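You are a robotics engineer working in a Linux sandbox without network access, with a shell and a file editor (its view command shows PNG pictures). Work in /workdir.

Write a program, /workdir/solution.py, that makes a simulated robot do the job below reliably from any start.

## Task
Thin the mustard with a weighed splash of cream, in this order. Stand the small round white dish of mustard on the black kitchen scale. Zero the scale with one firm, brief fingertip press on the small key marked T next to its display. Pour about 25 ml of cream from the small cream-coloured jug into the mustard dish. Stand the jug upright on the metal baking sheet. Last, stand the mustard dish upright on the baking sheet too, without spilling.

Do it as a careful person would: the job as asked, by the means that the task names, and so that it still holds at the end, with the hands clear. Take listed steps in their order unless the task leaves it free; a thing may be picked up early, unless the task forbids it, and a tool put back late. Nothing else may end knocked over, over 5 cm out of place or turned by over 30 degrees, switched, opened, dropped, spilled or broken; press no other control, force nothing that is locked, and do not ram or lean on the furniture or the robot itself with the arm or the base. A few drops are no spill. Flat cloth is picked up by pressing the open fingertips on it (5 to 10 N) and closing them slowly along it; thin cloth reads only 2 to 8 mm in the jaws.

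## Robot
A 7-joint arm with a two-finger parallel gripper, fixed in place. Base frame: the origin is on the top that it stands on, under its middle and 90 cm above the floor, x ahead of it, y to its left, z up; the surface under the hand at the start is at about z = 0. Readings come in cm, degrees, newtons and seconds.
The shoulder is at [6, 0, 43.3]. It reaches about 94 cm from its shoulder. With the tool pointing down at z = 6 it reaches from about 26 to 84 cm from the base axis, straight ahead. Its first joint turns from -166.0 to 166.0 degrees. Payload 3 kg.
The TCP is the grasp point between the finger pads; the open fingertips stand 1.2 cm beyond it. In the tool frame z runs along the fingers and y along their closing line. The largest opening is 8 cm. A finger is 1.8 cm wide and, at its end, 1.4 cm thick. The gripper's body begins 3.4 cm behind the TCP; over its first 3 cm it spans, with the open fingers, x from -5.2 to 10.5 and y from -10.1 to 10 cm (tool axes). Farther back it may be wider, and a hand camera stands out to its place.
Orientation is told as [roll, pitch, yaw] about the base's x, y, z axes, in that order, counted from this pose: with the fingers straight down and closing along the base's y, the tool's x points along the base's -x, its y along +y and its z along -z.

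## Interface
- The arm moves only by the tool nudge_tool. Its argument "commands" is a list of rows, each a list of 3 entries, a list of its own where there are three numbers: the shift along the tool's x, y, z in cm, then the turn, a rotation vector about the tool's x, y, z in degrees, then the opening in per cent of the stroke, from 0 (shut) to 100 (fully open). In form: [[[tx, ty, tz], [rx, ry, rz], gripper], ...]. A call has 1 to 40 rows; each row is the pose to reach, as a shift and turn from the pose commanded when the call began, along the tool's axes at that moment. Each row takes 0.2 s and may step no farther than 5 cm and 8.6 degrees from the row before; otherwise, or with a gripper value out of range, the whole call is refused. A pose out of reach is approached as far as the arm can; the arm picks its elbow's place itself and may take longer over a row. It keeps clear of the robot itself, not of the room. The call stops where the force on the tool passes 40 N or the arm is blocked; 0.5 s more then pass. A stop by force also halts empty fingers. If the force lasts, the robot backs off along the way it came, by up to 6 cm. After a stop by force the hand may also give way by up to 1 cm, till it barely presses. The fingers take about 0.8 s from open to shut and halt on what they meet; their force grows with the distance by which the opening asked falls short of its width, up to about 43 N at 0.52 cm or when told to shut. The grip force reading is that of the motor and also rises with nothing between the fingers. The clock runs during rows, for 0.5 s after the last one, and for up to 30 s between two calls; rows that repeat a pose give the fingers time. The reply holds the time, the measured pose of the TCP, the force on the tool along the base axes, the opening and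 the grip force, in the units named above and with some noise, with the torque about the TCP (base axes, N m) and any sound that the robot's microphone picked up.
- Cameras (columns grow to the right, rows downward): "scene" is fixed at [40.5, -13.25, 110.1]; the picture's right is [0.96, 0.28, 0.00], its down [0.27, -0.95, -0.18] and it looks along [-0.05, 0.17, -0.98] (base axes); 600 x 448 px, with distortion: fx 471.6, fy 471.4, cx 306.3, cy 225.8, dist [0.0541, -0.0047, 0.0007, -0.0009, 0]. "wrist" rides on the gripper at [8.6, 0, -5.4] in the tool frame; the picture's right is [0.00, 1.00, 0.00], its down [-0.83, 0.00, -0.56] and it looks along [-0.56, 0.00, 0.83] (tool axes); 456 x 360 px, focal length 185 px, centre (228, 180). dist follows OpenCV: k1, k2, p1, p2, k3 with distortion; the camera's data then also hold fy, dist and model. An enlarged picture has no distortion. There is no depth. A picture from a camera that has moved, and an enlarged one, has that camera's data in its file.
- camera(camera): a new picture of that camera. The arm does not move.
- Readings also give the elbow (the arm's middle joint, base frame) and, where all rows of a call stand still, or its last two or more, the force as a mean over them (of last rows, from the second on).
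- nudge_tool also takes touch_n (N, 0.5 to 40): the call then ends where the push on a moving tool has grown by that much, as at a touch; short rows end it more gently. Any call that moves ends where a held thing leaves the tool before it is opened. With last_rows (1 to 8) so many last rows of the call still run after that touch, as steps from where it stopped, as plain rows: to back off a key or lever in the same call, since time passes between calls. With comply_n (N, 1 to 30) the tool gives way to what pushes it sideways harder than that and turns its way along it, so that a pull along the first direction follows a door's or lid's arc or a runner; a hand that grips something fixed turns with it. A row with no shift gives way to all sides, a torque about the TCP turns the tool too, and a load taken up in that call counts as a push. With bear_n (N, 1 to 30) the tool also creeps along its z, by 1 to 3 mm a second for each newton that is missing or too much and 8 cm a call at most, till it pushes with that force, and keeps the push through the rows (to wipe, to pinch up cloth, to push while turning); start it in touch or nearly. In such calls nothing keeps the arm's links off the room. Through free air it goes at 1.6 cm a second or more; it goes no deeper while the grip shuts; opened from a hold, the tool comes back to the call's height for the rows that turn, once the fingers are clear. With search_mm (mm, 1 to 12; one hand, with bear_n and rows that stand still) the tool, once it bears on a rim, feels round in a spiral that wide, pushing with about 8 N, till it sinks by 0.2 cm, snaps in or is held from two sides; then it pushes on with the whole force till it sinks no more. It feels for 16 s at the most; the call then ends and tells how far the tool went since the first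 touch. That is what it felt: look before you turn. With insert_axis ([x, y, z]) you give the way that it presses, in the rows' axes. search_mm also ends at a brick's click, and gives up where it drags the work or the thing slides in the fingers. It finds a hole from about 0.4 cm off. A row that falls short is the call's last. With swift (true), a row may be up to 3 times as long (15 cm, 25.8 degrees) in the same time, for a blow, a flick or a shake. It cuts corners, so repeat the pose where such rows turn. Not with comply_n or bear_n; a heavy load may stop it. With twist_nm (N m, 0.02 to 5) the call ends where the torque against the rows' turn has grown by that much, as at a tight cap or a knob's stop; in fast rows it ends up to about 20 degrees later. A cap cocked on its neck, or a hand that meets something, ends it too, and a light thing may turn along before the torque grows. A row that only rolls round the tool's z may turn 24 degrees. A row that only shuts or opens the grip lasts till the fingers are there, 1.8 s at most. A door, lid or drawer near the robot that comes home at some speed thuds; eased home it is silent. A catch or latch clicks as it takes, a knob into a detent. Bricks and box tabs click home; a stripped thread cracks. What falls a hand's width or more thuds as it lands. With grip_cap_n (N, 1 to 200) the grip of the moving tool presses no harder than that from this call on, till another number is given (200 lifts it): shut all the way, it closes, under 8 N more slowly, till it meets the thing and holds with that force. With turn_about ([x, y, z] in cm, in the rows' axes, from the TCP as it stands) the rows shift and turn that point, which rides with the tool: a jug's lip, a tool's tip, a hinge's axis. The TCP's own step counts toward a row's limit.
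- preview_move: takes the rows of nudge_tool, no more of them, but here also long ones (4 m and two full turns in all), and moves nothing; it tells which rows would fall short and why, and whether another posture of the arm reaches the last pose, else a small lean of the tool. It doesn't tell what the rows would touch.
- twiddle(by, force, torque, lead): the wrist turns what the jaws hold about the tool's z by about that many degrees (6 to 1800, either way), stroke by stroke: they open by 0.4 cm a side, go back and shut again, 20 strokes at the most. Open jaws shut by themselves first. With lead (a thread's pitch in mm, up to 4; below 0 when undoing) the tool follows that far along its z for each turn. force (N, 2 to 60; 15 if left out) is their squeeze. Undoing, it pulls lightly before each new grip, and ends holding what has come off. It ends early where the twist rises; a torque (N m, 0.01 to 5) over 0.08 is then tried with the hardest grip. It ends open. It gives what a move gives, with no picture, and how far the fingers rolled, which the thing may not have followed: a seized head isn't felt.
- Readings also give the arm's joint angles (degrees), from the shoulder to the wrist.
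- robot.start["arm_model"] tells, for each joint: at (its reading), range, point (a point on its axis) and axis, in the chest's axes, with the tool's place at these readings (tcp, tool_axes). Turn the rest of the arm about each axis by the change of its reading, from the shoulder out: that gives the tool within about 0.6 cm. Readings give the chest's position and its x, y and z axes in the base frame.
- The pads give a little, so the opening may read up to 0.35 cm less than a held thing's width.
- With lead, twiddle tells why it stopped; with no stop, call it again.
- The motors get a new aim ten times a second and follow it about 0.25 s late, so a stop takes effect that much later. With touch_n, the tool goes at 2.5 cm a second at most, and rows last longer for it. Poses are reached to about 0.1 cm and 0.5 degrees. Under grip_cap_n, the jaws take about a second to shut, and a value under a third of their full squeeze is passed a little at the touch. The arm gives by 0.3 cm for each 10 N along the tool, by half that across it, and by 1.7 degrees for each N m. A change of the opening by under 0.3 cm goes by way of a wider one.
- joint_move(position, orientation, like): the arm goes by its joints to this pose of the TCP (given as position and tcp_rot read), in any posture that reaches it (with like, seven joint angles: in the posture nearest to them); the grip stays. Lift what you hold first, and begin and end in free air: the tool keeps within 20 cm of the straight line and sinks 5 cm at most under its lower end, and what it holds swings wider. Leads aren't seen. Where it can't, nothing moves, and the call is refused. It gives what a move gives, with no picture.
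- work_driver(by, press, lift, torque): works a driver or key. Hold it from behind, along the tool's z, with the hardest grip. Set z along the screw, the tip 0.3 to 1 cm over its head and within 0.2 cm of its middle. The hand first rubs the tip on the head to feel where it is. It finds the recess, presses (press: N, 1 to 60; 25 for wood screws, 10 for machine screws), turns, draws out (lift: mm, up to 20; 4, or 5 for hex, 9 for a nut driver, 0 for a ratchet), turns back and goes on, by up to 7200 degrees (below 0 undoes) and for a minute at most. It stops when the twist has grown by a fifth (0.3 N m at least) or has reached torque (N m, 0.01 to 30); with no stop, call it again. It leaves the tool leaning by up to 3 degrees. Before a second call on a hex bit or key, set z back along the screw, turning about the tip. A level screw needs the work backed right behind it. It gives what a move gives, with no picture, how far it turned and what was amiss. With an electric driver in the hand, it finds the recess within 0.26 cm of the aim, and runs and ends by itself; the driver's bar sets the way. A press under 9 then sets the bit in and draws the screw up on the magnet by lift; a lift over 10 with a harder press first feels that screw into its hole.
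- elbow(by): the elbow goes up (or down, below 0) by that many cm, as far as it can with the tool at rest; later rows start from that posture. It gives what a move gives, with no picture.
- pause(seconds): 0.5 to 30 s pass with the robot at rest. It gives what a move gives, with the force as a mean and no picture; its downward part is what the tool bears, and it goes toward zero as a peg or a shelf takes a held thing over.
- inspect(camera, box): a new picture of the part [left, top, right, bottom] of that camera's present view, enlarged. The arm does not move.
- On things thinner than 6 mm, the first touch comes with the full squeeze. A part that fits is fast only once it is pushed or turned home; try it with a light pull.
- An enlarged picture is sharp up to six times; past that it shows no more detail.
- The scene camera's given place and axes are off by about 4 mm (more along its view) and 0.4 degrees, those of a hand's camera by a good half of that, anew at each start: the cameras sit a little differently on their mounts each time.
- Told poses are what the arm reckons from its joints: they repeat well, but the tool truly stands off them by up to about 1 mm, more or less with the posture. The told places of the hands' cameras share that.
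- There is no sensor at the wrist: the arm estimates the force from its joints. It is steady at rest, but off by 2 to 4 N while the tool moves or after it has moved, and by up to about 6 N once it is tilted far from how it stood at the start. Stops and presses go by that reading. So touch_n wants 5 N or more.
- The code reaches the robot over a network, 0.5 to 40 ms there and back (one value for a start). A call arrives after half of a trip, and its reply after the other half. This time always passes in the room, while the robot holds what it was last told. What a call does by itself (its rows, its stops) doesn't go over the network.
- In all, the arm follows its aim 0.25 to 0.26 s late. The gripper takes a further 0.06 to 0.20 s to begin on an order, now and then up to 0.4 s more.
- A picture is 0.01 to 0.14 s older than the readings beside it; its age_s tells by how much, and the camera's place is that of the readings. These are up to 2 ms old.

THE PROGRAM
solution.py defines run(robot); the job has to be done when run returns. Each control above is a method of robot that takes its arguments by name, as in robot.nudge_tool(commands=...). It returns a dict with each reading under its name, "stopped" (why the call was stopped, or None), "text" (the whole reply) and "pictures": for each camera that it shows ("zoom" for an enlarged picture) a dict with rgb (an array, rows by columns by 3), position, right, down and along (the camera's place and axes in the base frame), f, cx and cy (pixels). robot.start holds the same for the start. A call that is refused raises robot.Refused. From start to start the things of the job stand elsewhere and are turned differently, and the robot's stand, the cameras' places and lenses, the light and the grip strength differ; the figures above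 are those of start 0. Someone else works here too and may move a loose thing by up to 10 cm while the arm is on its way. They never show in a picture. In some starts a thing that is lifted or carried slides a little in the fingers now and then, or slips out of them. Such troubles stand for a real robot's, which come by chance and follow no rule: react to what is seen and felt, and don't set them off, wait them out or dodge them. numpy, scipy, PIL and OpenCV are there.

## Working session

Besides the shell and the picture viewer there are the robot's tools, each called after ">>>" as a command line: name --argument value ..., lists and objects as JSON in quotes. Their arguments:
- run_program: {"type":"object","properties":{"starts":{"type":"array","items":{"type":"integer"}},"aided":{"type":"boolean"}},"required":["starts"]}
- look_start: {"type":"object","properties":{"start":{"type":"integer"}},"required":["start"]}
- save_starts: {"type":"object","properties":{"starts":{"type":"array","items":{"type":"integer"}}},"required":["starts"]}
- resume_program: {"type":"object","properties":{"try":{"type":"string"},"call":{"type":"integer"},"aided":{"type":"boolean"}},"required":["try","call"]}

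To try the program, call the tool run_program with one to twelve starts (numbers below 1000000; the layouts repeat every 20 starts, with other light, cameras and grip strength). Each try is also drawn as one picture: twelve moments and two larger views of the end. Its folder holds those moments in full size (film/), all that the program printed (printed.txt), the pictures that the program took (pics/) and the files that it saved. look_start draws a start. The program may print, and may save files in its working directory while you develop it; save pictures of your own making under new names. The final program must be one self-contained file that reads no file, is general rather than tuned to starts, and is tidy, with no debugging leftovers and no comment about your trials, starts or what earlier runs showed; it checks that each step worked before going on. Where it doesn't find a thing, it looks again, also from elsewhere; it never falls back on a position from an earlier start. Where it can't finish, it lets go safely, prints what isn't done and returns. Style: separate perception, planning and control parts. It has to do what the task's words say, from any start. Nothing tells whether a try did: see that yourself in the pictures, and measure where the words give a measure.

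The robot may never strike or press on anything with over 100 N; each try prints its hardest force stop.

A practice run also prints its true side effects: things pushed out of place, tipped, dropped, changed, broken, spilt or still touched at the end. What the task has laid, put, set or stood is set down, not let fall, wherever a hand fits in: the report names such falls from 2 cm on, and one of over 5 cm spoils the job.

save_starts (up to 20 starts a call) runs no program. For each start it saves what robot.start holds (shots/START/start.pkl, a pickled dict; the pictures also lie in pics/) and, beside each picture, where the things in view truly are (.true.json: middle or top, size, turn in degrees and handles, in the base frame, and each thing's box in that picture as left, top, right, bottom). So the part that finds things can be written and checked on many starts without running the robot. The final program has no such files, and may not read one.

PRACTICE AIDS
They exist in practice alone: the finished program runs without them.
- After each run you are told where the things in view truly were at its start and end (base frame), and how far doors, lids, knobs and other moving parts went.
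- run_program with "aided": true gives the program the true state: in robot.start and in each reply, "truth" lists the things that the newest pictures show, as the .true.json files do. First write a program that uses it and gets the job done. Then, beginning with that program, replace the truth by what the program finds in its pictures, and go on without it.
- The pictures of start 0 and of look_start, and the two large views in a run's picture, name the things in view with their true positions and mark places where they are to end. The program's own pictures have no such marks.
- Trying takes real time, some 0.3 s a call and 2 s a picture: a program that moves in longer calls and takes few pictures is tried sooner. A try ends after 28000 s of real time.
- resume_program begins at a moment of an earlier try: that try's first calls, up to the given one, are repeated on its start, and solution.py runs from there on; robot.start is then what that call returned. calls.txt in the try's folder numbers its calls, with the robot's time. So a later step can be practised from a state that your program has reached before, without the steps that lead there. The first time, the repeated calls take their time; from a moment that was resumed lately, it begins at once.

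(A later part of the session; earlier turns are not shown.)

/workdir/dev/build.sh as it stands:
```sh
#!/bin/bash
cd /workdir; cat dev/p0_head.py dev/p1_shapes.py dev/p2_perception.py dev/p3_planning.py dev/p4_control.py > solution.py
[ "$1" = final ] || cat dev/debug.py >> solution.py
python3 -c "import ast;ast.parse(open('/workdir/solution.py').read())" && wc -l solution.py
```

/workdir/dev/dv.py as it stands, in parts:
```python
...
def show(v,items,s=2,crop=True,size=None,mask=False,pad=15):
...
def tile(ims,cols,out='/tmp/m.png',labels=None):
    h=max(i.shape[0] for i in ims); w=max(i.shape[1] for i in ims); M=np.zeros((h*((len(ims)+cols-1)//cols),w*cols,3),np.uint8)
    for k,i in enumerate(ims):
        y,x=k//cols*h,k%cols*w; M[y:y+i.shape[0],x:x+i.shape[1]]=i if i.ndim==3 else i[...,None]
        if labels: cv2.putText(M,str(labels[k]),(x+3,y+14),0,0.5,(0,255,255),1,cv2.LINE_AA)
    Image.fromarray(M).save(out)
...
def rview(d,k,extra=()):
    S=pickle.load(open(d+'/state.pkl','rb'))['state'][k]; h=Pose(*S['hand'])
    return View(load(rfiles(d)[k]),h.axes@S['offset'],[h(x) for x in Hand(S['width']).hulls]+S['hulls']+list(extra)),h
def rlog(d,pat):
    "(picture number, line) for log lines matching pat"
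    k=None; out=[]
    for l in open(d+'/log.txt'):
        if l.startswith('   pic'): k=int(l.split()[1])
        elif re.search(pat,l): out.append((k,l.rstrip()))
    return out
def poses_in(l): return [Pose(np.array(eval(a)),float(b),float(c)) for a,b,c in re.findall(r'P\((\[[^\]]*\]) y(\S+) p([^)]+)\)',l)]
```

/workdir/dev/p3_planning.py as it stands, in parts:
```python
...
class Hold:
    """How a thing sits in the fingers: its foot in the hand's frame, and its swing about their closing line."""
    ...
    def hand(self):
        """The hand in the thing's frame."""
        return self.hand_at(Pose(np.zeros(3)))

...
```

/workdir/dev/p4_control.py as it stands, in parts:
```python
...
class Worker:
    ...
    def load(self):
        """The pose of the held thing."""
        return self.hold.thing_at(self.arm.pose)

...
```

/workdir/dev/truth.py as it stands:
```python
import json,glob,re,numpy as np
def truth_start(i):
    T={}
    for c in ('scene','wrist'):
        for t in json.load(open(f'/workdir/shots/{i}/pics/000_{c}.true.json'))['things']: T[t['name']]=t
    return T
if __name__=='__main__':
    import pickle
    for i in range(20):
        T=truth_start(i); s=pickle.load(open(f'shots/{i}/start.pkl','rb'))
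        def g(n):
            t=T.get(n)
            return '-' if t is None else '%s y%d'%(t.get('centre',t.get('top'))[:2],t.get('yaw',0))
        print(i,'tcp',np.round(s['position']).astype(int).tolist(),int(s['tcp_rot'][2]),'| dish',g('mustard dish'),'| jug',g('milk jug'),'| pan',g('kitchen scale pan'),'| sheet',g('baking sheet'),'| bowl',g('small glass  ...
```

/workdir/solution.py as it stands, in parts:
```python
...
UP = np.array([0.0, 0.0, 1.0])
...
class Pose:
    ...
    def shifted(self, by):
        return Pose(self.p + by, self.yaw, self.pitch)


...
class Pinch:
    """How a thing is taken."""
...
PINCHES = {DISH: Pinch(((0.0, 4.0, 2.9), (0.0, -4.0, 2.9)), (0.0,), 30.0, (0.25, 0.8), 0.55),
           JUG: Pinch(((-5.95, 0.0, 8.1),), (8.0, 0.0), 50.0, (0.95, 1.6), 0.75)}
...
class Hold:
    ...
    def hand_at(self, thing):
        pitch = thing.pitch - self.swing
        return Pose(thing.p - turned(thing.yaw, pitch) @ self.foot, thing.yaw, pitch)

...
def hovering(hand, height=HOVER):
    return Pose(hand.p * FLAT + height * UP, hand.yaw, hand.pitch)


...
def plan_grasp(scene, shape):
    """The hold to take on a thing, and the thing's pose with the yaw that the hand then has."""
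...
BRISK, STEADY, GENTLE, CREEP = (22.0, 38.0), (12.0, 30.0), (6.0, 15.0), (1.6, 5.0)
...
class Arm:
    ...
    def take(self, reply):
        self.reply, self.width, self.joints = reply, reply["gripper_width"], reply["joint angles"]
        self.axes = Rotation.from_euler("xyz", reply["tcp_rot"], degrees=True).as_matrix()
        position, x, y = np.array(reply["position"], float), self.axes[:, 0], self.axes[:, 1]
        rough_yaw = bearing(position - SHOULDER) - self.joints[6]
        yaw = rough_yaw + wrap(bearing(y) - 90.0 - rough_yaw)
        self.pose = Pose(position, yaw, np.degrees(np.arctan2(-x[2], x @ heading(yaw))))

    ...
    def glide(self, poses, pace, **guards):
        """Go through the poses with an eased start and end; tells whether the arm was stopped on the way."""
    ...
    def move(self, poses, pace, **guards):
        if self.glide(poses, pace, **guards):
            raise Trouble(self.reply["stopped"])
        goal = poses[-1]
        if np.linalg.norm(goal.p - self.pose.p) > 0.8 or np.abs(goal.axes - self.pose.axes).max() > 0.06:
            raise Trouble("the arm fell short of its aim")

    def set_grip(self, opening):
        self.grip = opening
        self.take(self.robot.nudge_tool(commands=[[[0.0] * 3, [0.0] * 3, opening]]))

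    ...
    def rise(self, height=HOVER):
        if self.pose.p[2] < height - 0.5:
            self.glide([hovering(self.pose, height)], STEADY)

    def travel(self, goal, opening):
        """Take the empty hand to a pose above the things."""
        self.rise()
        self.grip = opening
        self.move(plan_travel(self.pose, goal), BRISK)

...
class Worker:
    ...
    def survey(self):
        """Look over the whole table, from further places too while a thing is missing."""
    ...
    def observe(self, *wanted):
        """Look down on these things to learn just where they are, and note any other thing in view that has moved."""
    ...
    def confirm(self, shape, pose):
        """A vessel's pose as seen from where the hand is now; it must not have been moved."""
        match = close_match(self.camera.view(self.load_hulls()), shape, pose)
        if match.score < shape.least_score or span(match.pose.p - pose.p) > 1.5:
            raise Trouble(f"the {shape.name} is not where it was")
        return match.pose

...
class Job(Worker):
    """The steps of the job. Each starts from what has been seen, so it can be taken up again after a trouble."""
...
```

```bash
cd /workdir; cut -c1-175 runs/011_start50/log.txt | grep -v -e camera_offset -e locate | sed -n '/>> pour_cream/,$p' | awk '/>> meter/{m=1} />> weigh/{m=0} !m' | grep -v -e '^   pic' -e read_display | sed -n 1,260p | cut -c1-150 | awk 'NR>12' | sed -e 's/held_pose view jug P([^)]*) \[[^]]*\]/hp/' | grep -v plan_route
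```

```text
>> carry P([42.9, 11.7, 1.8] y58 p0) 1.00
 100.0 P([10.0, 33.3, 12.5] y-42 p-8) w1.25 q [134, 21, -36, 160, 39, 12, 102] F [0, -1, -5]  
      hp -> M(P([14.2, 29.4, 4.6] y-43 p-1) s0.71 sh0.50)
   HOLD H([4.58, -0.02, -8.6] sw6.7 L0.55)
 103.2 P([24.8, 31.9, 12.4] y-17 p-7) w1.25 q [95, 21, -24, 158, 32, 3, 58] F [0, -2, -4]  
      hp -> M(P([26.4, 31.4, 2.9] y-17 p24) s0.77 sh0.62)
   HOLD H([0.52, 0.0, -9.64] sw31.0 L1.77)
!! TROUBLE carry the jug has slid in the fingers
>> free_hand
      plan_place Scene H([0.52, 0.0, -9.64] sw31.0 L1.77) P([26.4, 31.4, 2.9] y-17 p24) array(60, 3) -> P([34.0, 36.0, 0.0] y-2 p0)
>> carry P([34.0, 36.0, 0.0] y-2 p0)
 107.5 P([21.2, 33.0, 10.6] y-17 p-31) w1.25 q [143, 46, -47, 155, 34, 8, 85] F [0, -2, -4]  
      hp -> M(P([26.5, 31.4, 2.5] y-17 p0) s0.70 sh0.62)
 110.7 P([28.6, 36.1, 10.6] y-3 p-31) w1.25 q [122, 45, -42, 151, 25, -7, 68] F [1, -1, -3]  
      hp -> M(P([33.9, 35.9, 2.4] y-3 p1) s0.67 sh0.60)
>> set_down P([34.0, 36.0, 0.0] y-2 p0)
 112.4 P([28.6, 36.2, 9.1] y-2 p-31) w1.25 q [120, 47, -39, 149, 25, -8, 68] F [1, -2, -1]  
      hp -> M(P([34.0, 36.0, 1.0] y-2 p1) s0.71 sh0.57)
 114.8 P([28.6, 36.2, 8.3] y-2 p-31) w1.25 q [118, 48, -37, 149, 25, -10, 68] F [0, -2, -3] stopped in row 7: the force on the tool changed by as much
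      hp -> M(P([34.0, 36.1, 0.1] y-2 p1) s0.72 sh0.61)
>> release
 116.6 P([28.6, 36.2, 8.3] y-2 p-31) w3.95 q [118, 48, -37, 149, 25, -11, 68] F [1, -1, -1]  
 118.2 P([28.6, 36.2, 13.5] y-2 p-31) w3.95 q [128, 41, -48, 153, 26, -4, 65] F [1, -2, 1]  
>> survey
 122.0 P([36.4, 21.2, 43.1] y35 p27) w7.94 q [144, 32, -117, 130, 20, 94, -23] F [0, 1, 0]  
 126.1 P([36.4, 21.2, 43.2] y35 p28) w7.94 q [34, -13, 1, 130, 0, 90, 0] F [0, 1, -1]  
 134.9 P([39.6, -15.7, 43.1] y-25 p28) w7.94 q [4, -14, -27, 130, -4, 90, 5] F [0, 0, 1]  
>> pour_cream
>> pick jug
>> observe jug
 144.3 P([33.9, 35.6, 29.2] y51 p26) w7.94 q [40, 10, 12, 126, -2, 70, 2] F [-1, 0, -1]  
      plan_grasp Scene jug -> [H([4.76, 0.0, -8.85] sw8.0 L0.00) P([33.9, 36.0, 0.0] y-2 p0)]
 150.2 P([27.9, 36.1, 13.5] y-1 p-8) w3.95 q [70, 20, -13, 151, -27, 6, 86] F [0, -1, 0]  
>> confirm jug P([33.9, 36.0, 0.0] y-2 p0)
      close_match view jug P([33.9, 36.0, 0.0] y-2 p0) -> M(P([34.0, 36.0, 0.0] y-2 p0) s0.74 sh0.93)
 151.7 P([28.1, 36.3, 13.5] y-2 p-8) w3.95 q [69, 20, -12, 150, -27, 7, 86] F [0, -1, 0]  
 154.7 P([28.1, 36.2, 8.1] y-2 p-8) w3.95 q [71, 31, -14, 147, -26, -1, 88] F [0, -2, 1]  
 155.9 P([28.1, 36.2, 8.1] y-2 p-8) w1.25 q [71, 31, -14, 147, -26, -1, 88] F [1, -2, 1]  
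>> carry P([42.9, 11.7, 1.8] y58 p0) 1.00
 157.9 P([28.0, 36.2, 12.5] y-2 p-8) w1.25 q [69, 22, -12, 150, -26, 5, 86] F [2, -2, -3]  
      hp -> M(P([33.8, 36.0, 4.4] y-2 p1) s0.61 sh0.54)
 161.3 P([38.8, 23.0, 12.5] y28 p-8) w1.25 q [35, 22, -9, 154, -45, -4, 44] F [0, -1, -4]  
      hp -> M(P([39.9, 23.6, 2.8] y28 p29) s0.77 sh0.57)
   HOLD H([-0.14, 0.02, -9.76] sw36.5 L2.19)
!! TROUBLE carry the jug has slid in the fingers
>> free_hand
      plan_place Scene H([-0.14, 0.02, -9.76] sw36.5 L2.19) P([39.9, 23.6, 2.8] y28 p29) array(60, 3) -> P([50.0, 34.0, 0.0] y28 p0)
>> carry P([50.0, 34.0, 0.0] y28 p0)
 168.1 P([34.9, 21.1, 12.9] y28 p-37) w1.25 q [-62, 63, 61, 163, -155, 53, 100] F [0, -3, -3]  
      hp -> M(P([39.9, 23.7, 4.9] y27 p0) s0.76 sh0.57)
 170.7 P([40.9, 27.2, 13.0] y28 p-37) w1.25 q [-50, 68, 64, 150, -146, 54, 96] F [-2, -3, -4]  
      hp -> M(P([45.9, 29.8, 4.9] y28 p0) s0.74 sh0.56)
 172.9 P([45.0, 31.3, 12.8] y28 p-36) w1.25 q [-42, 72, 65, 141, -141, 53, 93] F [0, -3, -2]  
      hp -> M(P([49.9, 34.0, 4.8] y28 p1) s0.75 sh0.58)
>> set_down P([50.0, 34.0, 0.0] y28 p0)
 175.2 P([45.0, 31.4, 9.1] y28 p-37) w1.25 q [-39, 75, 60, 138, -146, 54, 95] F [0, -2, -2]  
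      hp -> M(P([49.9, 33.9, 1.1] y28 p1) s0.71 sh0.56)
 178.0 P([45.0, 31.3, 8.0] y28 p-37) w1.25 q [-39, 76, 59, 137, -148, 54, 96] F [1, -2, 0] stopped in row 8: the force on the tool changed by as much 
      hp -> M(P([49.9, 33.9, -0.0] y27 p1) s0.69 sh0.57)
>> release
 179.9 P([45.0, 31.3, 8.0] y28 p-36) w3.95 q [-39, 76, 59, 137, -148, 54, 95] F [1, -1, 1]  
 181.5 P([45.0, 31.3, 13.4] y28 p-37) w3.95 q [-43, 71, 66, 141, -140, 54, 93] F [-1, -2, 1]  
>> survey
 184.4 P([45.0, 31.3, 30.1] y28 p-36) w3.95 q [-57, 61, 92, 148, -112, 54, 81] F [1, -2, 1]  
 188.5 P([36.3, 21.3, 43.2] y35 p28) w3.95 q [34, -13, 1, 130, 0, 90, 0] F [-1, 0, -2]  
 189.4 P([36.4, 21.2, 43.1] y35 p28) w7.94 q [34, -13, 1, 130, 0, 90, 0] F [-1, 0, -2]  
 198.8 P([39.4, -15.6, 43.0] y-25 p28) w7.94 q [3, -14, -26, 131, -4, 90, 5] F [1, 0, -2]  
>> pour_cream
>> pick jug
>> observe jug
 209.5 P([48.6, 32.8, 29.5] y38 p23) w7.94 q [36, 21, 2, 109, 0, 74, 0] F [-1, 0, -1]  
      plan_grasp Scene jug -> [H([4.76, 0.0, -8.85] sw8.0 L0.00) P([49.9, 33.8, 0.0] y27 p0)]
 215.0 P([44.6, 31.1, 13.4] y27 p-8) w3.95 q [41, 26, -2, 141, -4, 6, 16] F [0, 0, 1]  
>> confirm jug P([49.9, 33.8, 0.0] y27 p0)
      close_match view jug P([49.9, 33.8, 0.0] y27 p0) -> M(P([49.9, 33.9, 0.0] y27 p0) s0.68 sh0.92)
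 216.7 P([44.6, 31.1, 13.6] y27 p-8) w3.95 q [41, 26, -2, 141, -4, 6, 16] F [0, -1, 0]  
 219.8 P([44.7, 31.2, 8.1] y27 p-8) w3.95 q [43, 35, -4, 137, -5, 0, 17] F [0, 0, 1]  
 220.9 P([44.7, 31.2, 8.1] y27 p-8) w1.25 q [43, 35, -4, 137, -4, 0, 17] F [0, 0, 1]  
>> carry P([42.9, 11.7, 1.8] y58 p0) 1.00
 222.9 P([44.7, 31.2, 12.5] y27 p-8) w1.25 q [41, 27, -3, 140, -5, 5, 16] F [0, -2, -3]  
      hp -> M(P([49.8, 33.8, 4.4] y27 p-0) s0.61 sh0.53)
 226.3 P([42.5, 17.9, 12.5] y49 p-8) w1.25 q [13, 22, 7, 155, -18, -4, -12] F [0, 0, -4]  
      hp -> M(P([46.2, 22.2, 4.4] y49 p-0) s0.75 sh0.53)
 229.2 P([39.8, 6.6, 12.6] y58 p-8) w1.25 q [-11, 19, 10, 163, -32, -7, -28] F [0, -1, -3]  
      hp -> M(P([42.8, 11.5, 4.2] y58 p2) s0.68 sh0.62)
   HOLD H([4.5, -0.0, -9.01] sw9.9 L0.15)
>> confirm mustard dish P([56.8, 11.3, 1.8] y0 p0)
      close_match view mustard dish P([56.8, 11.3, 1.8] y0 p0) -> M(P([56.9, 11.7, 1.8] y0 p0) s0.75 sh1.00)
 232.6 P([46.8, -4.4, 12.5] y58 p-10) w1.25 q [-49, 26, 29, 152, -36, 4, -44] F [0, -2, -3]  
      hp -> M(P([49.9, 0.5, 4.6] y58 p-2) s0.76 sh0.55)
 236.9 P([49.5, -0.1, 15.8] y58 p20) w1.25 q [-20, 21, 22, 139, -39, 41, -23] F [-1, 1, -5]  
      hp -> M(P([50.0, 0.8, 5.8] y58 p30) s0.69 sh0.62)
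 240.1 P([51.4, 2.9, 16.4] y58 p36) w1.25 q [-9, 28, 21, 125, -40, 63, -16] F [-1, -2, -3]  
      hp -> M(P([50.4, 1.4, 6.5] y58 p46) s0.69 sh0.62)
 242.4 P([52.7, 5.1, 16.3] y58 p46) w1.25 q [-2, 35, 20, 115, -40, 77, -14] F [0, 1, -4]  
      hp -> M(P([50.9, 2.3, 6.9] y57 p56) s0.74 sh0.62)
>> weigh
 282.4 P([51.3, 2.9, 16.5] y58 p36) w1.25 q [-8, 28, 20, 125, -39, 64, -16] F [0, 1, -3]  
 283.9 P([51.3, 2.9, 16.5] y58 p36) w1.25 q [-8, 28, 20, 125, -39, 64, -16] F [0, 1, -3]  
 289.6 P([46.8, -4.4, 12.4] y58 p-10) w1.25 q [-48, 26, 29, 152, -33, 4, -46] F [0, 0, -2]  
      hp -> M(P([49.9, 0.6, 4.3] y58 p-0) s0.73 sh0.63)
>> jug_to_sheet
>> stand_on baking sheet
      plan_place Scene H([4.5, -0.0, -9.01] sw9.9 L0.15) P([50.0, 0.6, 4.3] y58 p-0) array(6, 3) -> P([57.1, -11.5, 0.4] y58 p0)
>> carry P([57.1, -11.5, 0.4] y58 p0) inf
 291.4 P([46.8, -4.4, 12.5] y58 p-10) w1.25 q [-47, 26, 28, 152, -34, 4, -46] F [0, 1, -2]  
      hp -> M(P([49.9, 0.6, 4.4] y58 p0) s0.73 sh0.62)
 294.5 P([53.9, -16.7, 12.6] y58 p-10) w1.25 q [-61, 36, 34, 134, -30, 18, -62] F [1, 0, -2]  
      hp -> M(P([54.3, -16.0, 2.8] y57 p29) s0.69 sh0.56)
   HOLD H([-0.98, -0.0, -9.72] sw39.1 L2.39)
      still_there view baking sheet P([49.1, -14.5, 0.0] y180 p0) -> True
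>> set_down P([57.1, -11.5, 0.4] y58 p0)
 299.6 P([54.3, -16.0, 9.7] y58 p-39) w1.25 q [-88, 62, 51, 131, -24, 17, -86] F [1, -1, -3]  
      hp -> M(P([56.5, -12.6, 0.8] y58 p8) s0.59 sh0.54)
   HOLD H([-2.41, -0.02, -9.49] sw47.2 L3.02)
 301.8 P([54.3, -16.1, 9.6] y58 p-41) w1.25 q [-90, 64, 51, 130, -24, 18, -87] F [0, 0, -2] stopped in row 5: the force on the tool changed by as much
      hp -> M(P([56.6, -12.5, 0.7] y58 p7) s0.58 sh0.54)
 303.9 P([54.3, -16.0, 9.8] y57 p-47) w1.25 q [-95, 70, 54, 130, -23, 20, -92] F [0, -2, -4]  
      hp -> M(P([57.0, -11.6, 1.2] y57 p3) s0.61 sh0.56)
   HOLD H([-2.81, 0.07, -9.59] sw50.2 L3.25)
 306.1 P([54.2, -16.1, 9.2] y58 p-49) w1.25 q [-96, 72, 54, 129, -23, 21, -94] F [0, -1, 2] stopped in row 6: the force on the tool changed by as much
      hp -> M(P([56.8, -12.0, 0.5] y58 p6) s0.57 sh0.56)
   HOLD H([-3.43, 0.0, -9.34] sw54.7 L3.59)
 308.0 P([54.2, -16.3, 9.7] y58 p-55) w1.25 q [-100, 77, 56, 128, -22, 25, -97] F [1, -1, -1]  
      hp -> M(P([56.2, -13.0, 0.8] y58 p10) s0.60 sh0.59)
   HOLD H([-5.03, 0.08, -8.34] sw64.8 L4.37)
 310.2 P([54.1, -16.3, 9.6] y58 p-56) w1.25 q [-101, 79, 56, 128, -21, 26, -99] F [0, -1, 0] stopped in row 5: the force on the tool changed by as muc
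      hp -> M(P([56.2, -13.0, 0.8] y58 p11) s0.61 sh0.58)
   HOLD H([-5.19, 0.01, -8.06] sw66.9 L4.53)
!! TROUBLE set_down the jug would not stand
>> free_hand
      plan_place Scene H([-5.19, 0.01, -8.06] sw66.9 L4.53) P([56.2, -13.0, 0.8] y58 p11) array(60, 3) -> P([6.0, -22.0, 0.0] y58 p0)
>> carry P([6.0, -22.0, 0.0] y58 p0)
 312.8 P([53.3, -17.6, 13.1] y58 p-67) w1.25 q [-109, 85, 60, 127, -17, 35, -104] F [-1, -2, -1]  
      hp -> M(P([56.0, -13.3, 5.0] y58 p3) s0.61 sh0.61)
   HOLD H([-5.54, 0.03, -7.81] sw69.5 L4.73)
 315.8 P([39.5, -17.1, 13.1] y58 p-69) w1.25 q [-131, 78, 56, 143, -19, 41, -112] F [0, -1, -2]  
      hp -> M(P([42.4, -12.5, 5.2] y58 p-3) s0.60 sh0.59)
   HOLD H([-5.52, 0.05, -7.89] sw66.9 L4.53)
 318.7 P([27.2, -19.2, 13.3] y58 p-67) w1.25 q [-149, 67, 54, 149, -21, 52, -120] F [-1, 0, -3]  
      hp -> M(P([29.7, -15.0, 5.2] y58 p1) s0.53 sh0.60)
 321.7 P([15.2, -22.4, 13.2] y58 p-67) w1.25 q [-151, 49, 48, 146, -8, 64, -142] F [-1, 2, -2]  
      hp -> M(P([17.9, -18.2, 5.1] y58 p3) s0.54 sh0.61)
   HOLD H([-5.57, 0.06, -7.79] sw69.5 L4.73)
 324.7 P([3.2, -26.6, 13.1] y58 p-70) w1.25 q [-142, 42, 32, 132, -4, 80, -159] F [0, -2, -2]  
      hp -> M(P([5.9, -22.1, 5.2] y58 p-1) s0.62 sh0.60)
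>> set_down P([6.0, -22.0, 0.0] y58 p0)
 327.0 P([3.2, -26.5, 9.2] y58 p-69) w1.25 q [-140, 48, 28, 129, -6, 77, -158] F [-1, -2, -3]  
      hp -> M(P([6.0, -22.1, 1.3] y58 p-1) s0.67 sh0.60)
 329.5 P([3.2, -26.6, 8.2] y58 p-69) w1.25 q [-140, 50, 28, 128, -6, 76, -158] F [0, -2, -1] stopped in row 7: the force on the tool changed by as muc
      hp -> M(P([5.9, -22.3, 0.2] y58 p0) s0.56 sh0.61)
>> release
 331.2 P([3.2, -26.6, 8.2] y58 p-69) w3.95 q [-140, 50, 28, 128, -6, 76, -158] F [0, -2, 1]  
 332.7 P([3.2, -26.6, 13.5] y58 p-69) w3.95 q [-142, 41, 31, 132, -3, 80, -159] F [0, 0, 1]  
>> survey
 340.3 P([36.0, 21.3, 43.4] y36 p27) w7.94 q [-59, -73, 67, 126, 41, 116, -52] F [0, 0, -2]  
 343.7 P([36.4, 21.3, 43.2] y35 p28) w7.94 q [34, -13, 1, 130, 0, 90, 0] F [0, 0, -1]  
 352.0 P([39.5, -15.7, 43.2] y-25 p28) w7.94 q [3, -15, -26, 130, -5, 90, 5] F [0, 1, -1]  
>> jug_to_sheet
>> pick jug
>> observe jug
 363.3 P([5.9, -31.9, 28.1] y-90 p46) w7.94 q [-28, 10, -62, 138, 6, 84, -7] F [1, 0, 0]  
 365.8 P([6.0, -32.0, 28.0] y-90 p46) w7.94 q [-87, 5, -3, 137, 0, 84, 0] F [-2, 0, -1]  
      plan_grasp Scene jug -> [H([4.76, 0.0, -8.85] sw8.0 L0.00) P([5.8, -22.5, 0.0] y57 p0)]
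 377.2 P([2.6, -27.6, 13.5] y57 p-8) w3.95 q [-106, 8, 11, 170, 15, 8, -167] F [-1, 0, -1]  
>> confirm jug P([5.8, -22.5, 0.0] y57 p0)
      close_match view jug P([5.8, -22.5, 0.0] y57 p0) -> M(P([5.8, -22.5, 0.0] y58 p0) s0.72 sh0.92)
 378.6 P([2.7, -27.6, 13.5] y58 p-8) w3.95 q [-106, 8, 10, 170, 14, 9, -167] F [-2, 0, -2]  
 381.7 P([2.7, -27.4, 8.1] y58 p-8) w3.95 q [-106, 24, 10, 166, 12, -2, -168] F [0, -2, 0]  
 382.8 P([2.7, -27.4, 8.1] y58 p-8) w1.25 q [-106, 24, 10, 166, 13, -2, -168] F [0, -3, 0]  
>> stand_on baking sheet
      plan_place Scene H([4.76, 0.0, -8.85] sw8.0 L0.00) P([5.9, -22.4, 0.0] y58 p-0) array(6, 3) -> P([41.1, -17.5, 0.4] y58 p0)
>> carry P([41.1, -17.5, 0.4] y58 p0) inf
 384.9 P([2.7, -27.4, 12.5] y58 p-8) w1.25 q [-109, 11, 12, 170, 12, 6, -167] F [1, 0, -6]  
      hp -> M(P([5.8, -22.6, 4.5] y58 p-1) s0.66 sh0.51)
 387.8 P([16.6, -30.1, 12.5] y58 p-8) w1.25 q [-87, 14, 16, 164, 18, 8, -147] F [-1, -1, -4]  
      hp -> M(P([19.7, -25.2, 4.6] y58 p-1) s0.58 sh0.52)
 390.6 P([28.8, -29.8, 12.5] y58 p-8) w1.31 q [-69, 18, 15, 156, 15, 10, -128] F [-1, 0, -3]  
      hp -> M(P([31.9, -25.0, 3.9] y57 p7) s0.27 sh0.68)
 393.4 P([38.0, -22.6, 12.5] y58 p-8) w0.97 q [-54, 20, 18, 154, 16, 8, -111] F [-1, -2, -3]  
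      hp -> M(P([41.1, -17.5, 4.3] y59 p-1) s0.19 sh0.53)
      still_there view baking sheet P([49.1, -14.5, 0.0] y180 p0) -> False
!! TROUBLE stand_on the baking sheet is not where it was
>> free_hand
      plan_place Scene H([4.76, 0.0, -8.85] sw8.0 L0.00) P([41.1, -17.5, 4.4] y58 p-0) array(60, 3) -> P([40.0, 28.0, 0.0] y58 p0)
>> carry P([40.0, 28.0, 0.0] y58 p0)
 395.6 P([38.0, -22.6, 12.5] y58 p-8) w0.97 q [-53, 20, 17, 154, 15, 8, -111] F [-1, -3, -2]  
      hp -> M(P([41.2, -17.5, 4.3] y59 p-2) s0.20 sh0.50)
 399.0 P([42.1, -6.6, 12.6] y58 p-8) w0.97 q [-35, 19, 24, 160, 21, 0, -92] F [0, -2, -4]  
      hp -> M(P([45.4, -1.6, 3.7] y58 p-2) s0.19 sh0.61)
 402.5 P([43.1, 9.6, 12.5] y58 p-8) w0.97 q [-4, 20, 21, 158, 27, -4, -70] F [0, -2, -2]  
      hp -> M(P([43.8, 10.8, 3.0] y58 p17) s0.24 sh0.65)
 405.8 P([36.8, 23.0, 12.5] y58 p-8) w0.97 q [25, 21, 17, 158, 34, -6, -52] F [0, -2, -4]  
      hp -> M(P([39.1, 26.8, 4.0] y59 p9) s0.18 sh0.67)
>> set_down P([40.0, 28.0, 0.0] y58 p0)
 407.9 P([36.8, 22.9, 9.3] y58 p-8) w0.97 q [22, 29, 19, 155, 32, -12, -52] F [0, -1, -2]  
      hp -> M(P([38.7, 25.9, -0.6] y58 p16) s0.23 sh0.63)
 411.1 P([37.0, 22.9, 7.4] y58 p-8) w0.97 q [21, 33, 20, 154, 31, -15, -52] F [1, -3, -1]  
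      hp -> M(P([39.0, 26.4, -2.0] y58 p13) s0.30 sh0.67)
 412.8 P([36.8, 23.0, 9.2] y58 p-8) w0.97 q [23, 29, 18, 155, 32, -12, -52] F [0, -1, -3]  
      hp -> M(P([39.0, 26.2, -0.9] y57 p16) s0.29 sh0.61)
 415.8 P([36.9, 23.0, 7.4] y58 p-8) w0.97 q [21, 33, 20, 154, 30, -15, -51] F [0, -1, -2]  
      hp -> M(P([38.9, 26.4, -1.9] y58 p13) s0.29 sh0.64)
 417.6 P([36.9, 22.9, 9.2] y58 p-8) w0.97 q [22, 29, 18, 155, 31, -11, -51] F [0, 0, -5]  
      hp -> M(P([39.1, 26.2, -0.8] y58 p16) s0.30 sh0.62)
 420.6 P([36.9, 22.9, 7.4] y58 p-8) w0.95 q [21, 33, 19, 154, 30, -15, -51] F [0, -2, -3] stopped in row 11: the force on the tool changed by as much 
      hp -> M(P([39.1, 26.5, -2.0] y58 p14) s0.26 sh0.64)
>> release
 422.0 P([37.0, 22.8, 7.6] y58 p-8) w3.91 q [21, 33, 19, 154, 30, -15, -51] F [2, -5, 4]  
 423.5 P([36.9, 22.9, 13.3] y58 p-8) w3.95 q [26, 19, 16, 158, 32, -5, -50] F [0, -2, 0]  
>> survey
 426.5 P([36.4, 21.2, 43.2] y35 p28) w7.94 q [47, -13, -11, 130, -2, 90, 2] F [0, 0, -2]  
 434.5 P([39.7, -15.7, 43.1] y-25 p28) w7.94 q [16, -16, -38, 130, -7, 91, 8] F [1, 1, -2]  
 436.4 P([39.5, -15.7, 43.2] y-25 p28) w7.94 q [-25, -13, 0, 130, 0, 90, 0] F [-2, 0, 0]  
 446.6 P([12.7, 36.6, 43.0] y80 p28) w7.94 q [26, -20, 49, 130, 10, 91, -12] F [0, 0, 0]  
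 448.8 P([12.4, 36.5, 43.2] y80 p28) w7.94 q [78, -13, 2, 130, 0, 90, 0] F [1, -1, 0]  
 461.3 P([18.6, -34.8, 43.1] y-70 p28) w7.94 q [-2, -29, -61, 130, -17, 94, 20] F [1, -1, 0]  
 464.0 P([18.7, -34.8, 43.2] y-70 p28) w7.94 q [-67, -13, -2, 130, 0, 90, 0] F [1, -1, 0]  
 472.9 P([43.0, 3.2, 43.2] y5 p28) w7.94 q [-30, -15, 33, 130, 6, 90, -6] F [0, 0, -1]  
!! TROUBLE survey found no upright jug
>> free_hand
cpu 130
```

View /workdir/runs/011_start50/film.png

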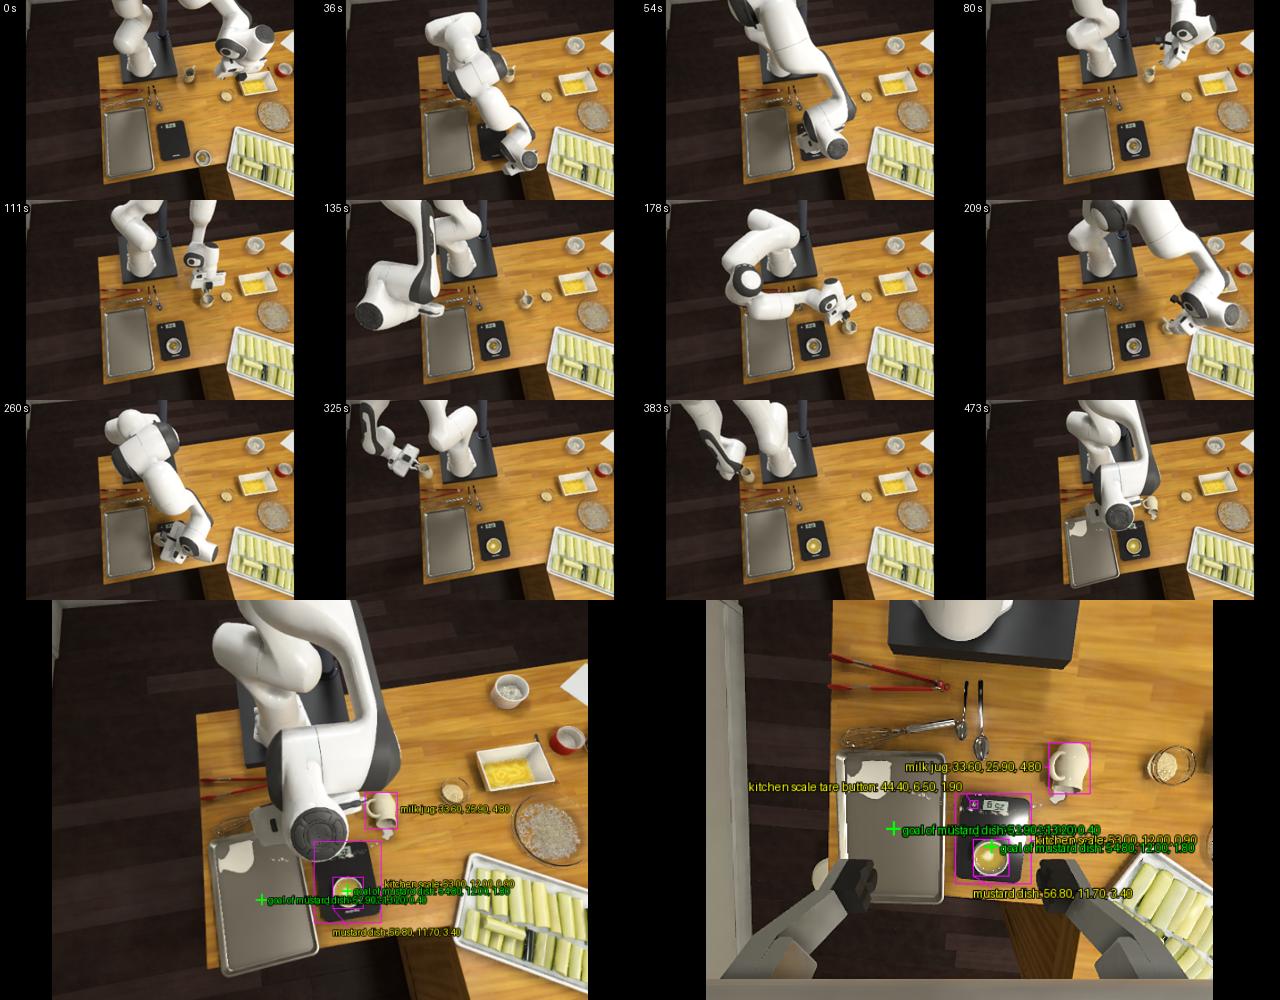

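```bash
cd /workdir; cat > /tmp/t6.py <<'E'
exec(open('/workdir/dev/dv.py').read())
for d in sorted(glob.glob('runs/009_*')+glob.glob('runs/01[01]_*')):
    L=open(d+'/log.txt').read().split('\n'); t=0; shape=None; t0=0; out=[]; last=''
    for i,l in enumerate(L):
        m=re.match(r' *([\d.]+) P\(',l)
        if m:
            t=float(m.group(1)); last=l
        if l.startswith('>> pick'): shape=DISH if 'dish' in l else JUG; fresh=True
        if l.startswith('>> carry') and fresh: t0=t; fresh=False; out.append('| %s'%shape.name[-4:].strip())
        if 'held_pose' in l:
            sc=float(re.search(r' s([-\d.]+) sh',l).group(1))
            if sc<0.5: out.append('low%.2f'%sc)
        if 'HOLD' in l:
            m=re.search(r'H\((\[.*\]) sw(\S+) ',l); h=Hold(shape,np.array(eval(m.group(1))),float(m.group(2)))
            out.append('%.0fs(%.1f,%.1f sw%.0f)'%(t-t0,h.hand.p[0],h.hand.p[2],h.swing))
        if 'TROUBLE' in l and ('slipped' in l or 'left the tool' in l): out.append('%.0fs OUT'%(t-t0))
    print(d[5:],' '.join(out))
E
python3 /tmp/t6.py; dev/lg 011_start58 '>> dish_to_sheet' 200 | grep -A12 -e '>> carry' | cut -c1-140 | grep -v -e plan_ -e 'close_m' | head -60
```

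```text
009_start26 | dish | jug 16s(-5.7,8.0 sw2) | jug 5s(-5.7,8.0 sw2) | jug 8s(-5.6,8.0 sw-0) | jug 21s(-5.6,8.0 sw-0) | jug 8s(-5.6,8.0 sw1) | jug 18s(-5.6,8.0 sw-0) | jug 8s(-5.7,8.0 sw-2) | jug 19s(-5.7,8.0 sw-0) | jug 2s OUT | jug 10s(-5.7,8.0 sw-0) 16s(-5.7,8.0 sw-1) | jug
009_start36 | dish | jug 8s(-5.7,8.1 sw4) | dish
010_start40 | dish | jug 18s(-6.5,8.1 sw4) 20s(-5.9,8.0 sw1) 86s(-5.7,8.1 sw-2) | dish
010_start42 | dish | dish | jug 2s(-6.4,8.2 sw2) 8s(-6.1,8.1 sw1) | dish
010_start43 | dish | jug | dish
010_start44 | dish | jug 2s(-5.5,8.0 sw6) 16s(-6.7,8.0 sw12) 23s(-5.8,8.1 sw7) 28s(-5.4,8.0 sw5) 90s(-5.8,8.2 sw6) | dish
010_start46 | dish | jug 7s(-5.7,8.1 sw4) | dish
010_start47 | dish | jug | dish
010_start49 | dish | jug | dish
010_start50 | dish | jug 2s OUT | jug 8s(-5.6,7.9 sw29) 17s(-5.6,8.0 sw31)
010_start52 | dish | jug | dish
010_start53 | dish | jug 8s(-5.5,8.1 sw5) | dish
010_start54 | dish | jug | dish | dish
010_start57 | dish | jug 16s(-5.8,8.1 sw10) | dish 2s OUT | dish 2s OUT | dish
011_start41 | dish | jug low0.48 19s(-5.8,8.1 sw2) 89s(-5.7,8.1 sw-1) | dish
011_start45 | dish 10s(0.1,2.8 sw0) | jug 6s(-6.1,8.1 sw12) 10s(-6.6,8.1 sw14) 16s(-5.6,8.2 sw9) 26s(-5.8,8.2 sw14) 30s(-6.0,8.2 sw18) | jug 14s(-6.4,8.1 sw12) 20s(-5.3,8.0 sw7) 67s(-5.6,8.2 sw6) | dish 2s OUT | dish 12s(-0.0,3.2 sw1)
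011_start48 | dish | jug | dish
011_start50 | dish | jug 2s(-5.6,8.0 sw7) 5s(-5.4,8.0 sw31) | jug 5s(-5.7,7.9 sw36) | jug 8s(-6.0,8.1 sw10) 74s(-5.4,8.2 sw39) 79s(-5.3,8.2 sw47) 83s(-5.6,8.3 sw50) 85s(-5.6,8.2 sw55) 87s(-5.4,8.1 sw65) 89s(-5.4,7.9 sw67) 92s(-5.4,7.9 sw70) 95s(-5.1,8.2 sw67) 101s(-5.3,7.9 sw70) | jug low0.27 low0.19 low0.20 low0.19 low0.24 low0.18 low0.23 low0.30 low0.29 low0.29 low0.30 low0.26
011_start51 | dish | jug 13s(-6.0,8.1 sw12) | dish
011_start55 | dish | jug 6s(-5.5,8.0 sw7) | dish
011_start58 | dish 2s OUT | dish | jug 2s(-5.5,8.0 sw6) 21s(-5.9,8.0 sw9) | dish 2s OUT | dish 4s(0.1,3.6 sw0) 8s(-0.2,5.0 sw1) low0.44 10s(0.0,5.0 sw-3) low0.46 17s(0.1,4.2 sw-0) low0.38 20s OUT
011_start59 | dish | jug | dish
>> carry P([41.0, -4.6, 0.4] y0 p0) inf
 246.4 P([54.7, 25.1, 7.3] y30 p-0) w0.00 q [17, 41, 8, 122, -18, 18, 10] F [0, 2, 3]  
!! TROUBLE carry the mustard dish slipped out of the fingers
>> free_hand
 247.3 P([54.8, 25.1, 7.7] y30 p-0) w0.00 q [17, 40, 8, 122, -17, 18, 10] F [0, 1, 3] stopped in row 2: the held thing left the tool; the co
>> survey
 248.9 P([54.7, 25.1, 13.4] y30 p-0) w0.00 q [15, 32, 11, 126, -15, 24, 8] F [-1, 0, 2]  
 252.2 P([36.4, 21.1, 43.2] y35 p28) w8.00 q [13, -14, 20, 130, 3, 90, -4] F [0, 2, 0]  
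 263.5 P([39.5, -15.6, 43.1] y-25 p28) w8.00 q [-16, -13, -9, 130, -1, 90, 1] F [0, 3, 2]  
>> dish_to_sheet
>> pick mustard dish
>> observe mustard dish
 274.6 P([55.3, 21.5, 29.4] y23 p24) w8.00 q [11, 22, 14, 108, -5, 75, 4] F [-1, 2, 1]  
--
>> carry P([41.0, -4.6, 0.4] y-0 p0) inf
 288.7 P([54.4, 25.6, 7.2] y30 p0) w0.43 q [18, 41, 8, 122, -16, 18, 10] F [-3, 0, -1]  
 291.5 P([45.5, 19.8, 7.3] y20 p0) w0.43 q [20, 32, 3, 142, -16, 5, 18] F [-1, 2, 1]  
   HOLD H([-0.11, -3.89, -3.61] sw0.4 L1.32)
 294.5 P([40.7, 9.8, 8.0] y9 p-0) w0.38 q [14, 28, -2, 157, -15, -5, 18] F [-3, 1, 3]  
   HOLD H([0.11, -4.04, -4.98] sw1.3 L3.79)
 297.3 P([40.9, -0.6, 9.4] y0 p-2) w0.38 q [-1, 24, -4, 160, -18, -6, 13] F [-2, 1, 1]  
   HOLD H([0.21, -4.09, -5.04] sw-2.6 L3.90)
      still_there view baking sheet P([49.0, -4.6, 0.0] y-0 p0) -> True
>> set_down P([41.0, -4.6, 0.4] y-0 p0)
 300.4 P([41.0, -0.4, 6.6] y-0 p3) w0.38 q [-3, 30, -2, 156, -18, -2, 14] F [-2, 2, 0]  
 303.8 P([41.1, -0.5, 4.7] y0 p3) w0.41 q [-1, 34, -3, 154, -18, -6, 13] F [-2, 1, 1]  
   HOLD H([-0.1, -3.92, -4.16] sw-0.0 L2.31)
```

```bash
cd /workdir; grep -B8 -A3 "fell short" runs/011_start45/log.txt | cut -c1-170; grep -n -B4 "TROUBLE" runs/011_start58/log.txt | cut -c1-170
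```

```text
 125.7 P([46.7, 0.4, 12.5] y59 p-14) w1.24 q [4, 34, -22, 133, -110, -27, 41] F [1, -2, -3]  
   pic 24
      held_pose view jug P([50.2, 6.0, 4.4] y59 p-0) [46.69, 0.41, 12.48] -> M(P([50.0, 5.8, 4.8] y59 p-5) s0.70 sh0.51)
   HOLD H([4.19, -0.08, -9.03] sw9.2 L0.55)
 128.9 P([48.3, 2.9, 14.0] y58 p4) w1.24 q [21, 39, -20, 114, -163, -33, 112] F [1, -1, -2]  
 131.0 P([47.3, 1.3, 12.7] y59 p-9) w1.24 q [-1, 34, -8, 124, -146, -23, 82] F [1, -1, -2]  
   pic 25
      held_pose view jug P([50.2, 6.0, 4.4] y59 p0) [47.28, 1.27, 12.67] -> M(P([50.2, 6.0, 4.5] y59 p-1) s0.76 sh0.51)
!! TROUBLE pour_cream the arm fell short of its aim
>> free_hand
      plan_place Scene H([4.19, -0.08, -9.03] sw9.2 L0.55) P([50.2, 6.0, 4.4] y59 p0) array(60, 3) -> P([38.0, 32.0, 0.0] y59 p0)
>> carry P([38.0, 32.0, 0.0] y59 p0)
39-      plan_place Scene H([0.0, 4.0, -2.9] sw0.0 L0.00) P([53.6, 38.3, 0.1] y70 p-0) [[56.68, 21.71, 1.8]] -> P([56.7, 21.7, 1.8] y70 p0)
40->> carry P([56.7, 21.7, 1.8] y70 p0) 1.00
41-      plan_route Scene H([0.0, 4.0, -2.9] sw0.0 L0.00) P([53.6, 38.3, 0.1] y70 p-0) P([56.7, 21.7, 1.8] y70 p0) -> [[P([53.6, 38.3, 4.4] y70 p0)] [20.. P([55.2, 30.0, 
42-  38.4 P([57.3, 37.0, 7.3] y70 p0) w0.00 q [18, 51, 18, 102, -28, 31, -17] F [-2, 1, 1] stopped in row 7: the held thing left the tool; the commanded pose is  
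43:!! TROUBLE carry stopped in row 7: the held thing left the tool; the commanded pose is now the measured one
--
310-      plan_place Scene H([0.0, -4.0, -2.9] sw0.0 L0.00) P([56.7, 21.7, 1.8] y30 p0) array(3, 3) -> P([41.0, -4.6, 0.4] y0 p0)
311->> carry P([41.0, -4.6, 0.4] y0 p0) inf
312-      plan_route Scene H([0.0, -4.0, -2.9] sw0.0 L0.00) P([56.7, 21.7, 1.8] y30 p0) P([41.0, -4.6, 0.4] y0 p0) -> [[P([56.7, 21.7, 4.4] y30 p0)] [13.. P([47.1, 15.8, 
313- 246.4 P([54.7, 25.1, 7.3] y30 p-0) w0.00 q [17, 41, 8, 122, -18, 18, 10] F [0, 2, 3]  
314:!! TROUBLE carry the mustard dish slipped out of the fingers
--
383- 305.5 P([41.1, -0.6, 5.7] y0 p0) w0.41 q [-1, 32, -4, 156, -18, -8, 13] F [-1, 0, 1]  
384-   pic 73
385-      held_pose view mustard dish P([41.0, -4.6, 1.6] y0 p0) [41.1, -0.65, 5.73] -> M(P([41.1, -4.6, 0.6] y1 p0) s0.38 sh0.87)
386- 307.3 P([41.1, -0.6, 5.5] y0 p-0) w0.00 q [1, 33, -5, 156, -17, -9, 13] F [0, 1, 2] stopped in row 4: the held thing left the tool; the commanded pose is  
387:!! TROUBLE set_down the mustard dish slipped out of the fingers
```

```bash
cd /workdir; python3 - <<'E'
import json,glob
f=glob.glob('shots/0/pics/*scene*.true.json')[0]
d=json.load(open(f))
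for t in (d if isinstance(d,list) else d.get('things',d)):
    if 'jug' in str(t) or 'mustard' in str(t): print(t)
E
cat > /tmp/t7.py <<'E'
exec(open('/workdir/dev/dv.py').read())
ims=[];lab=[]
for d,ks in (('runs/011_start45',None),):
    for k,l in rlog(d,'held_pose view jug')[:8]:
        v,h=rview(d,k); a,b=poses_in(l); sc=re.search(r' s([-\d.]+) sh',l).group(1)
        im=show(v,[(JUG,b)],s=1,crop=False); im=show(v,[(JUG,b)],s=2,crop=False)[130:600,200:712]
        ims.append(cv2.resize(im,None,fx=0.8,fy=0.8,interpolation=cv2.INTER_AREA)); lab.append('%d sw%.0f s%s'%(k,b.pitch-h.pitch,sc))
tile(ims,4,labels=lab)
E
python3 /tmp/t7.py
```

```text
{'name': 'mustard dish', 'centre': [52.8, 33.8, 1.6], 'size': [8.4, 8.4, 3.1], 'yaw': -176.0, 'tilt': 0, 'foot_top_z': [0.0, 3.1], 'box': [394, 113, 431, 151]}
{'name': 'milk jug', 'centre': [21.8, 22.1, 5.0], 'size': [11.5, 7.5, 10.0], 'yaw': 151.0, 'tilt': 0, 'foot_top_z': [0.0, 10.0], 'handles': [[17.1, 24.6, 6.4]], 'box': [254, 118, 295, 162]}
```

View /tmp/m.png

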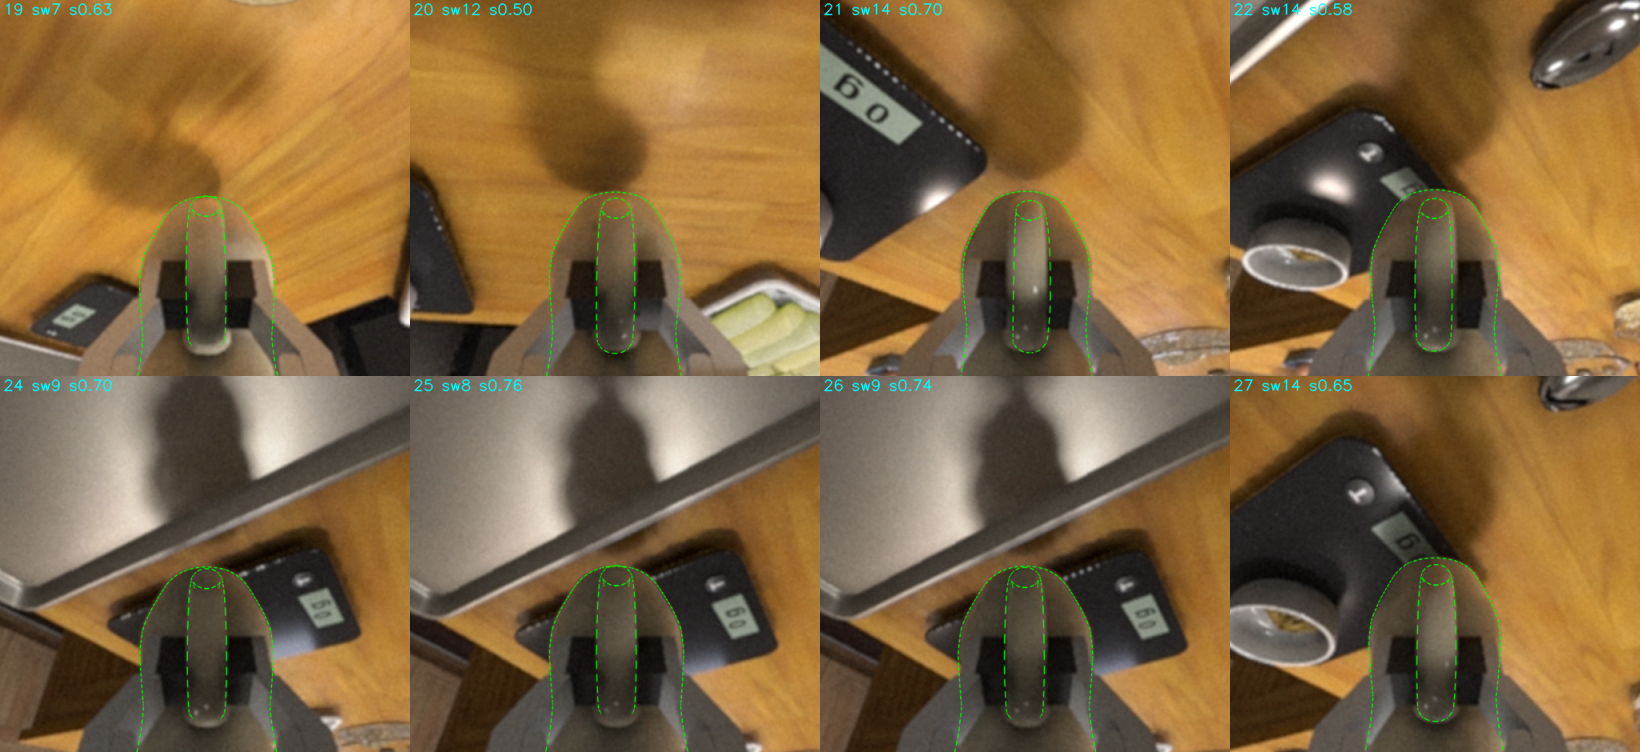

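```bash
cd /workdir; cp solution.py dev/solution_v3.py; cat > dev/exp_margin.py <<'E'


def run(robot):
    job = Job(robot); job.survey(); arm = job.arm
    def tilt():
        r = robot.camera(camera="scene")
        t = [t for t in r["truth"] if "jug" in t["name"]]
        if not t:
            t = [t for t in robot.camera(camera="wrist")["truth"] if "jug" in t["name"]]
        return t[0]["tilt"] if t else -1
    job.observe(JUG)
    for x, z, lean in [(-5.95, 8.1, 8), (-5.95, 8.55, 8), (-5.4, 8.8, 8), (-5.0, 8.85, 8), (-5.0, 8.5, 8), (-4.6, 8.9, 8), (-6.5, 8.1, 8), (-5.0, 8.85, 22)]:
        PINCHES[JUG] = Pinch(((x, 0.0, z),), (float(lean),), 50.0, (0.5, 2.6), 0.75)
        hold, pose = plan_grasp(job.scene, JUG)
        arm.travel(hovering(hold.hand_at(pose)), 50.0)
        pose = job.confirm(JUG, pose); job.scene.poses[JUG] = pose
        hand = hold.hand_at(pose)
        arm.move([hovering(hand)], GENTLE); arm.move([hand], GENTLE, touch_n=9.0); arm.set_grip(0.0)
        w = arm.width; f = arm.reply["grip_force"]
        arm.move([hand.shifted(1.3 * UP)], GENTLE)
        out = [("full", tilt())]
        for cap in (37, 32, 28, 24, 21, 18, 15, 12):
            arm.take(robot.nudge_tool(commands=[[[0.0] * 3, [0.0] * 3, 0.0]] * 6, grip_cap_n=cap))
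            out.append((cap, round(arm.reply["grip_force"]), tilt()))
            if out[-1][-1] >= 5: break
        print(x, z, lean, "w", w, "F", f, out)
        arm.glide([hand], CREEP)
        arm.grip = 50.0
        arm.take(robot.nudge_tool(commands=[[[0.0] * 3, [0.0] * 3, 50.0]], grip_cap_n=200))
        arm.rise()
E
dev/build.sh final; cat dev/exp_margin.py >> solution.py
```

```text
1203 solution.py
```

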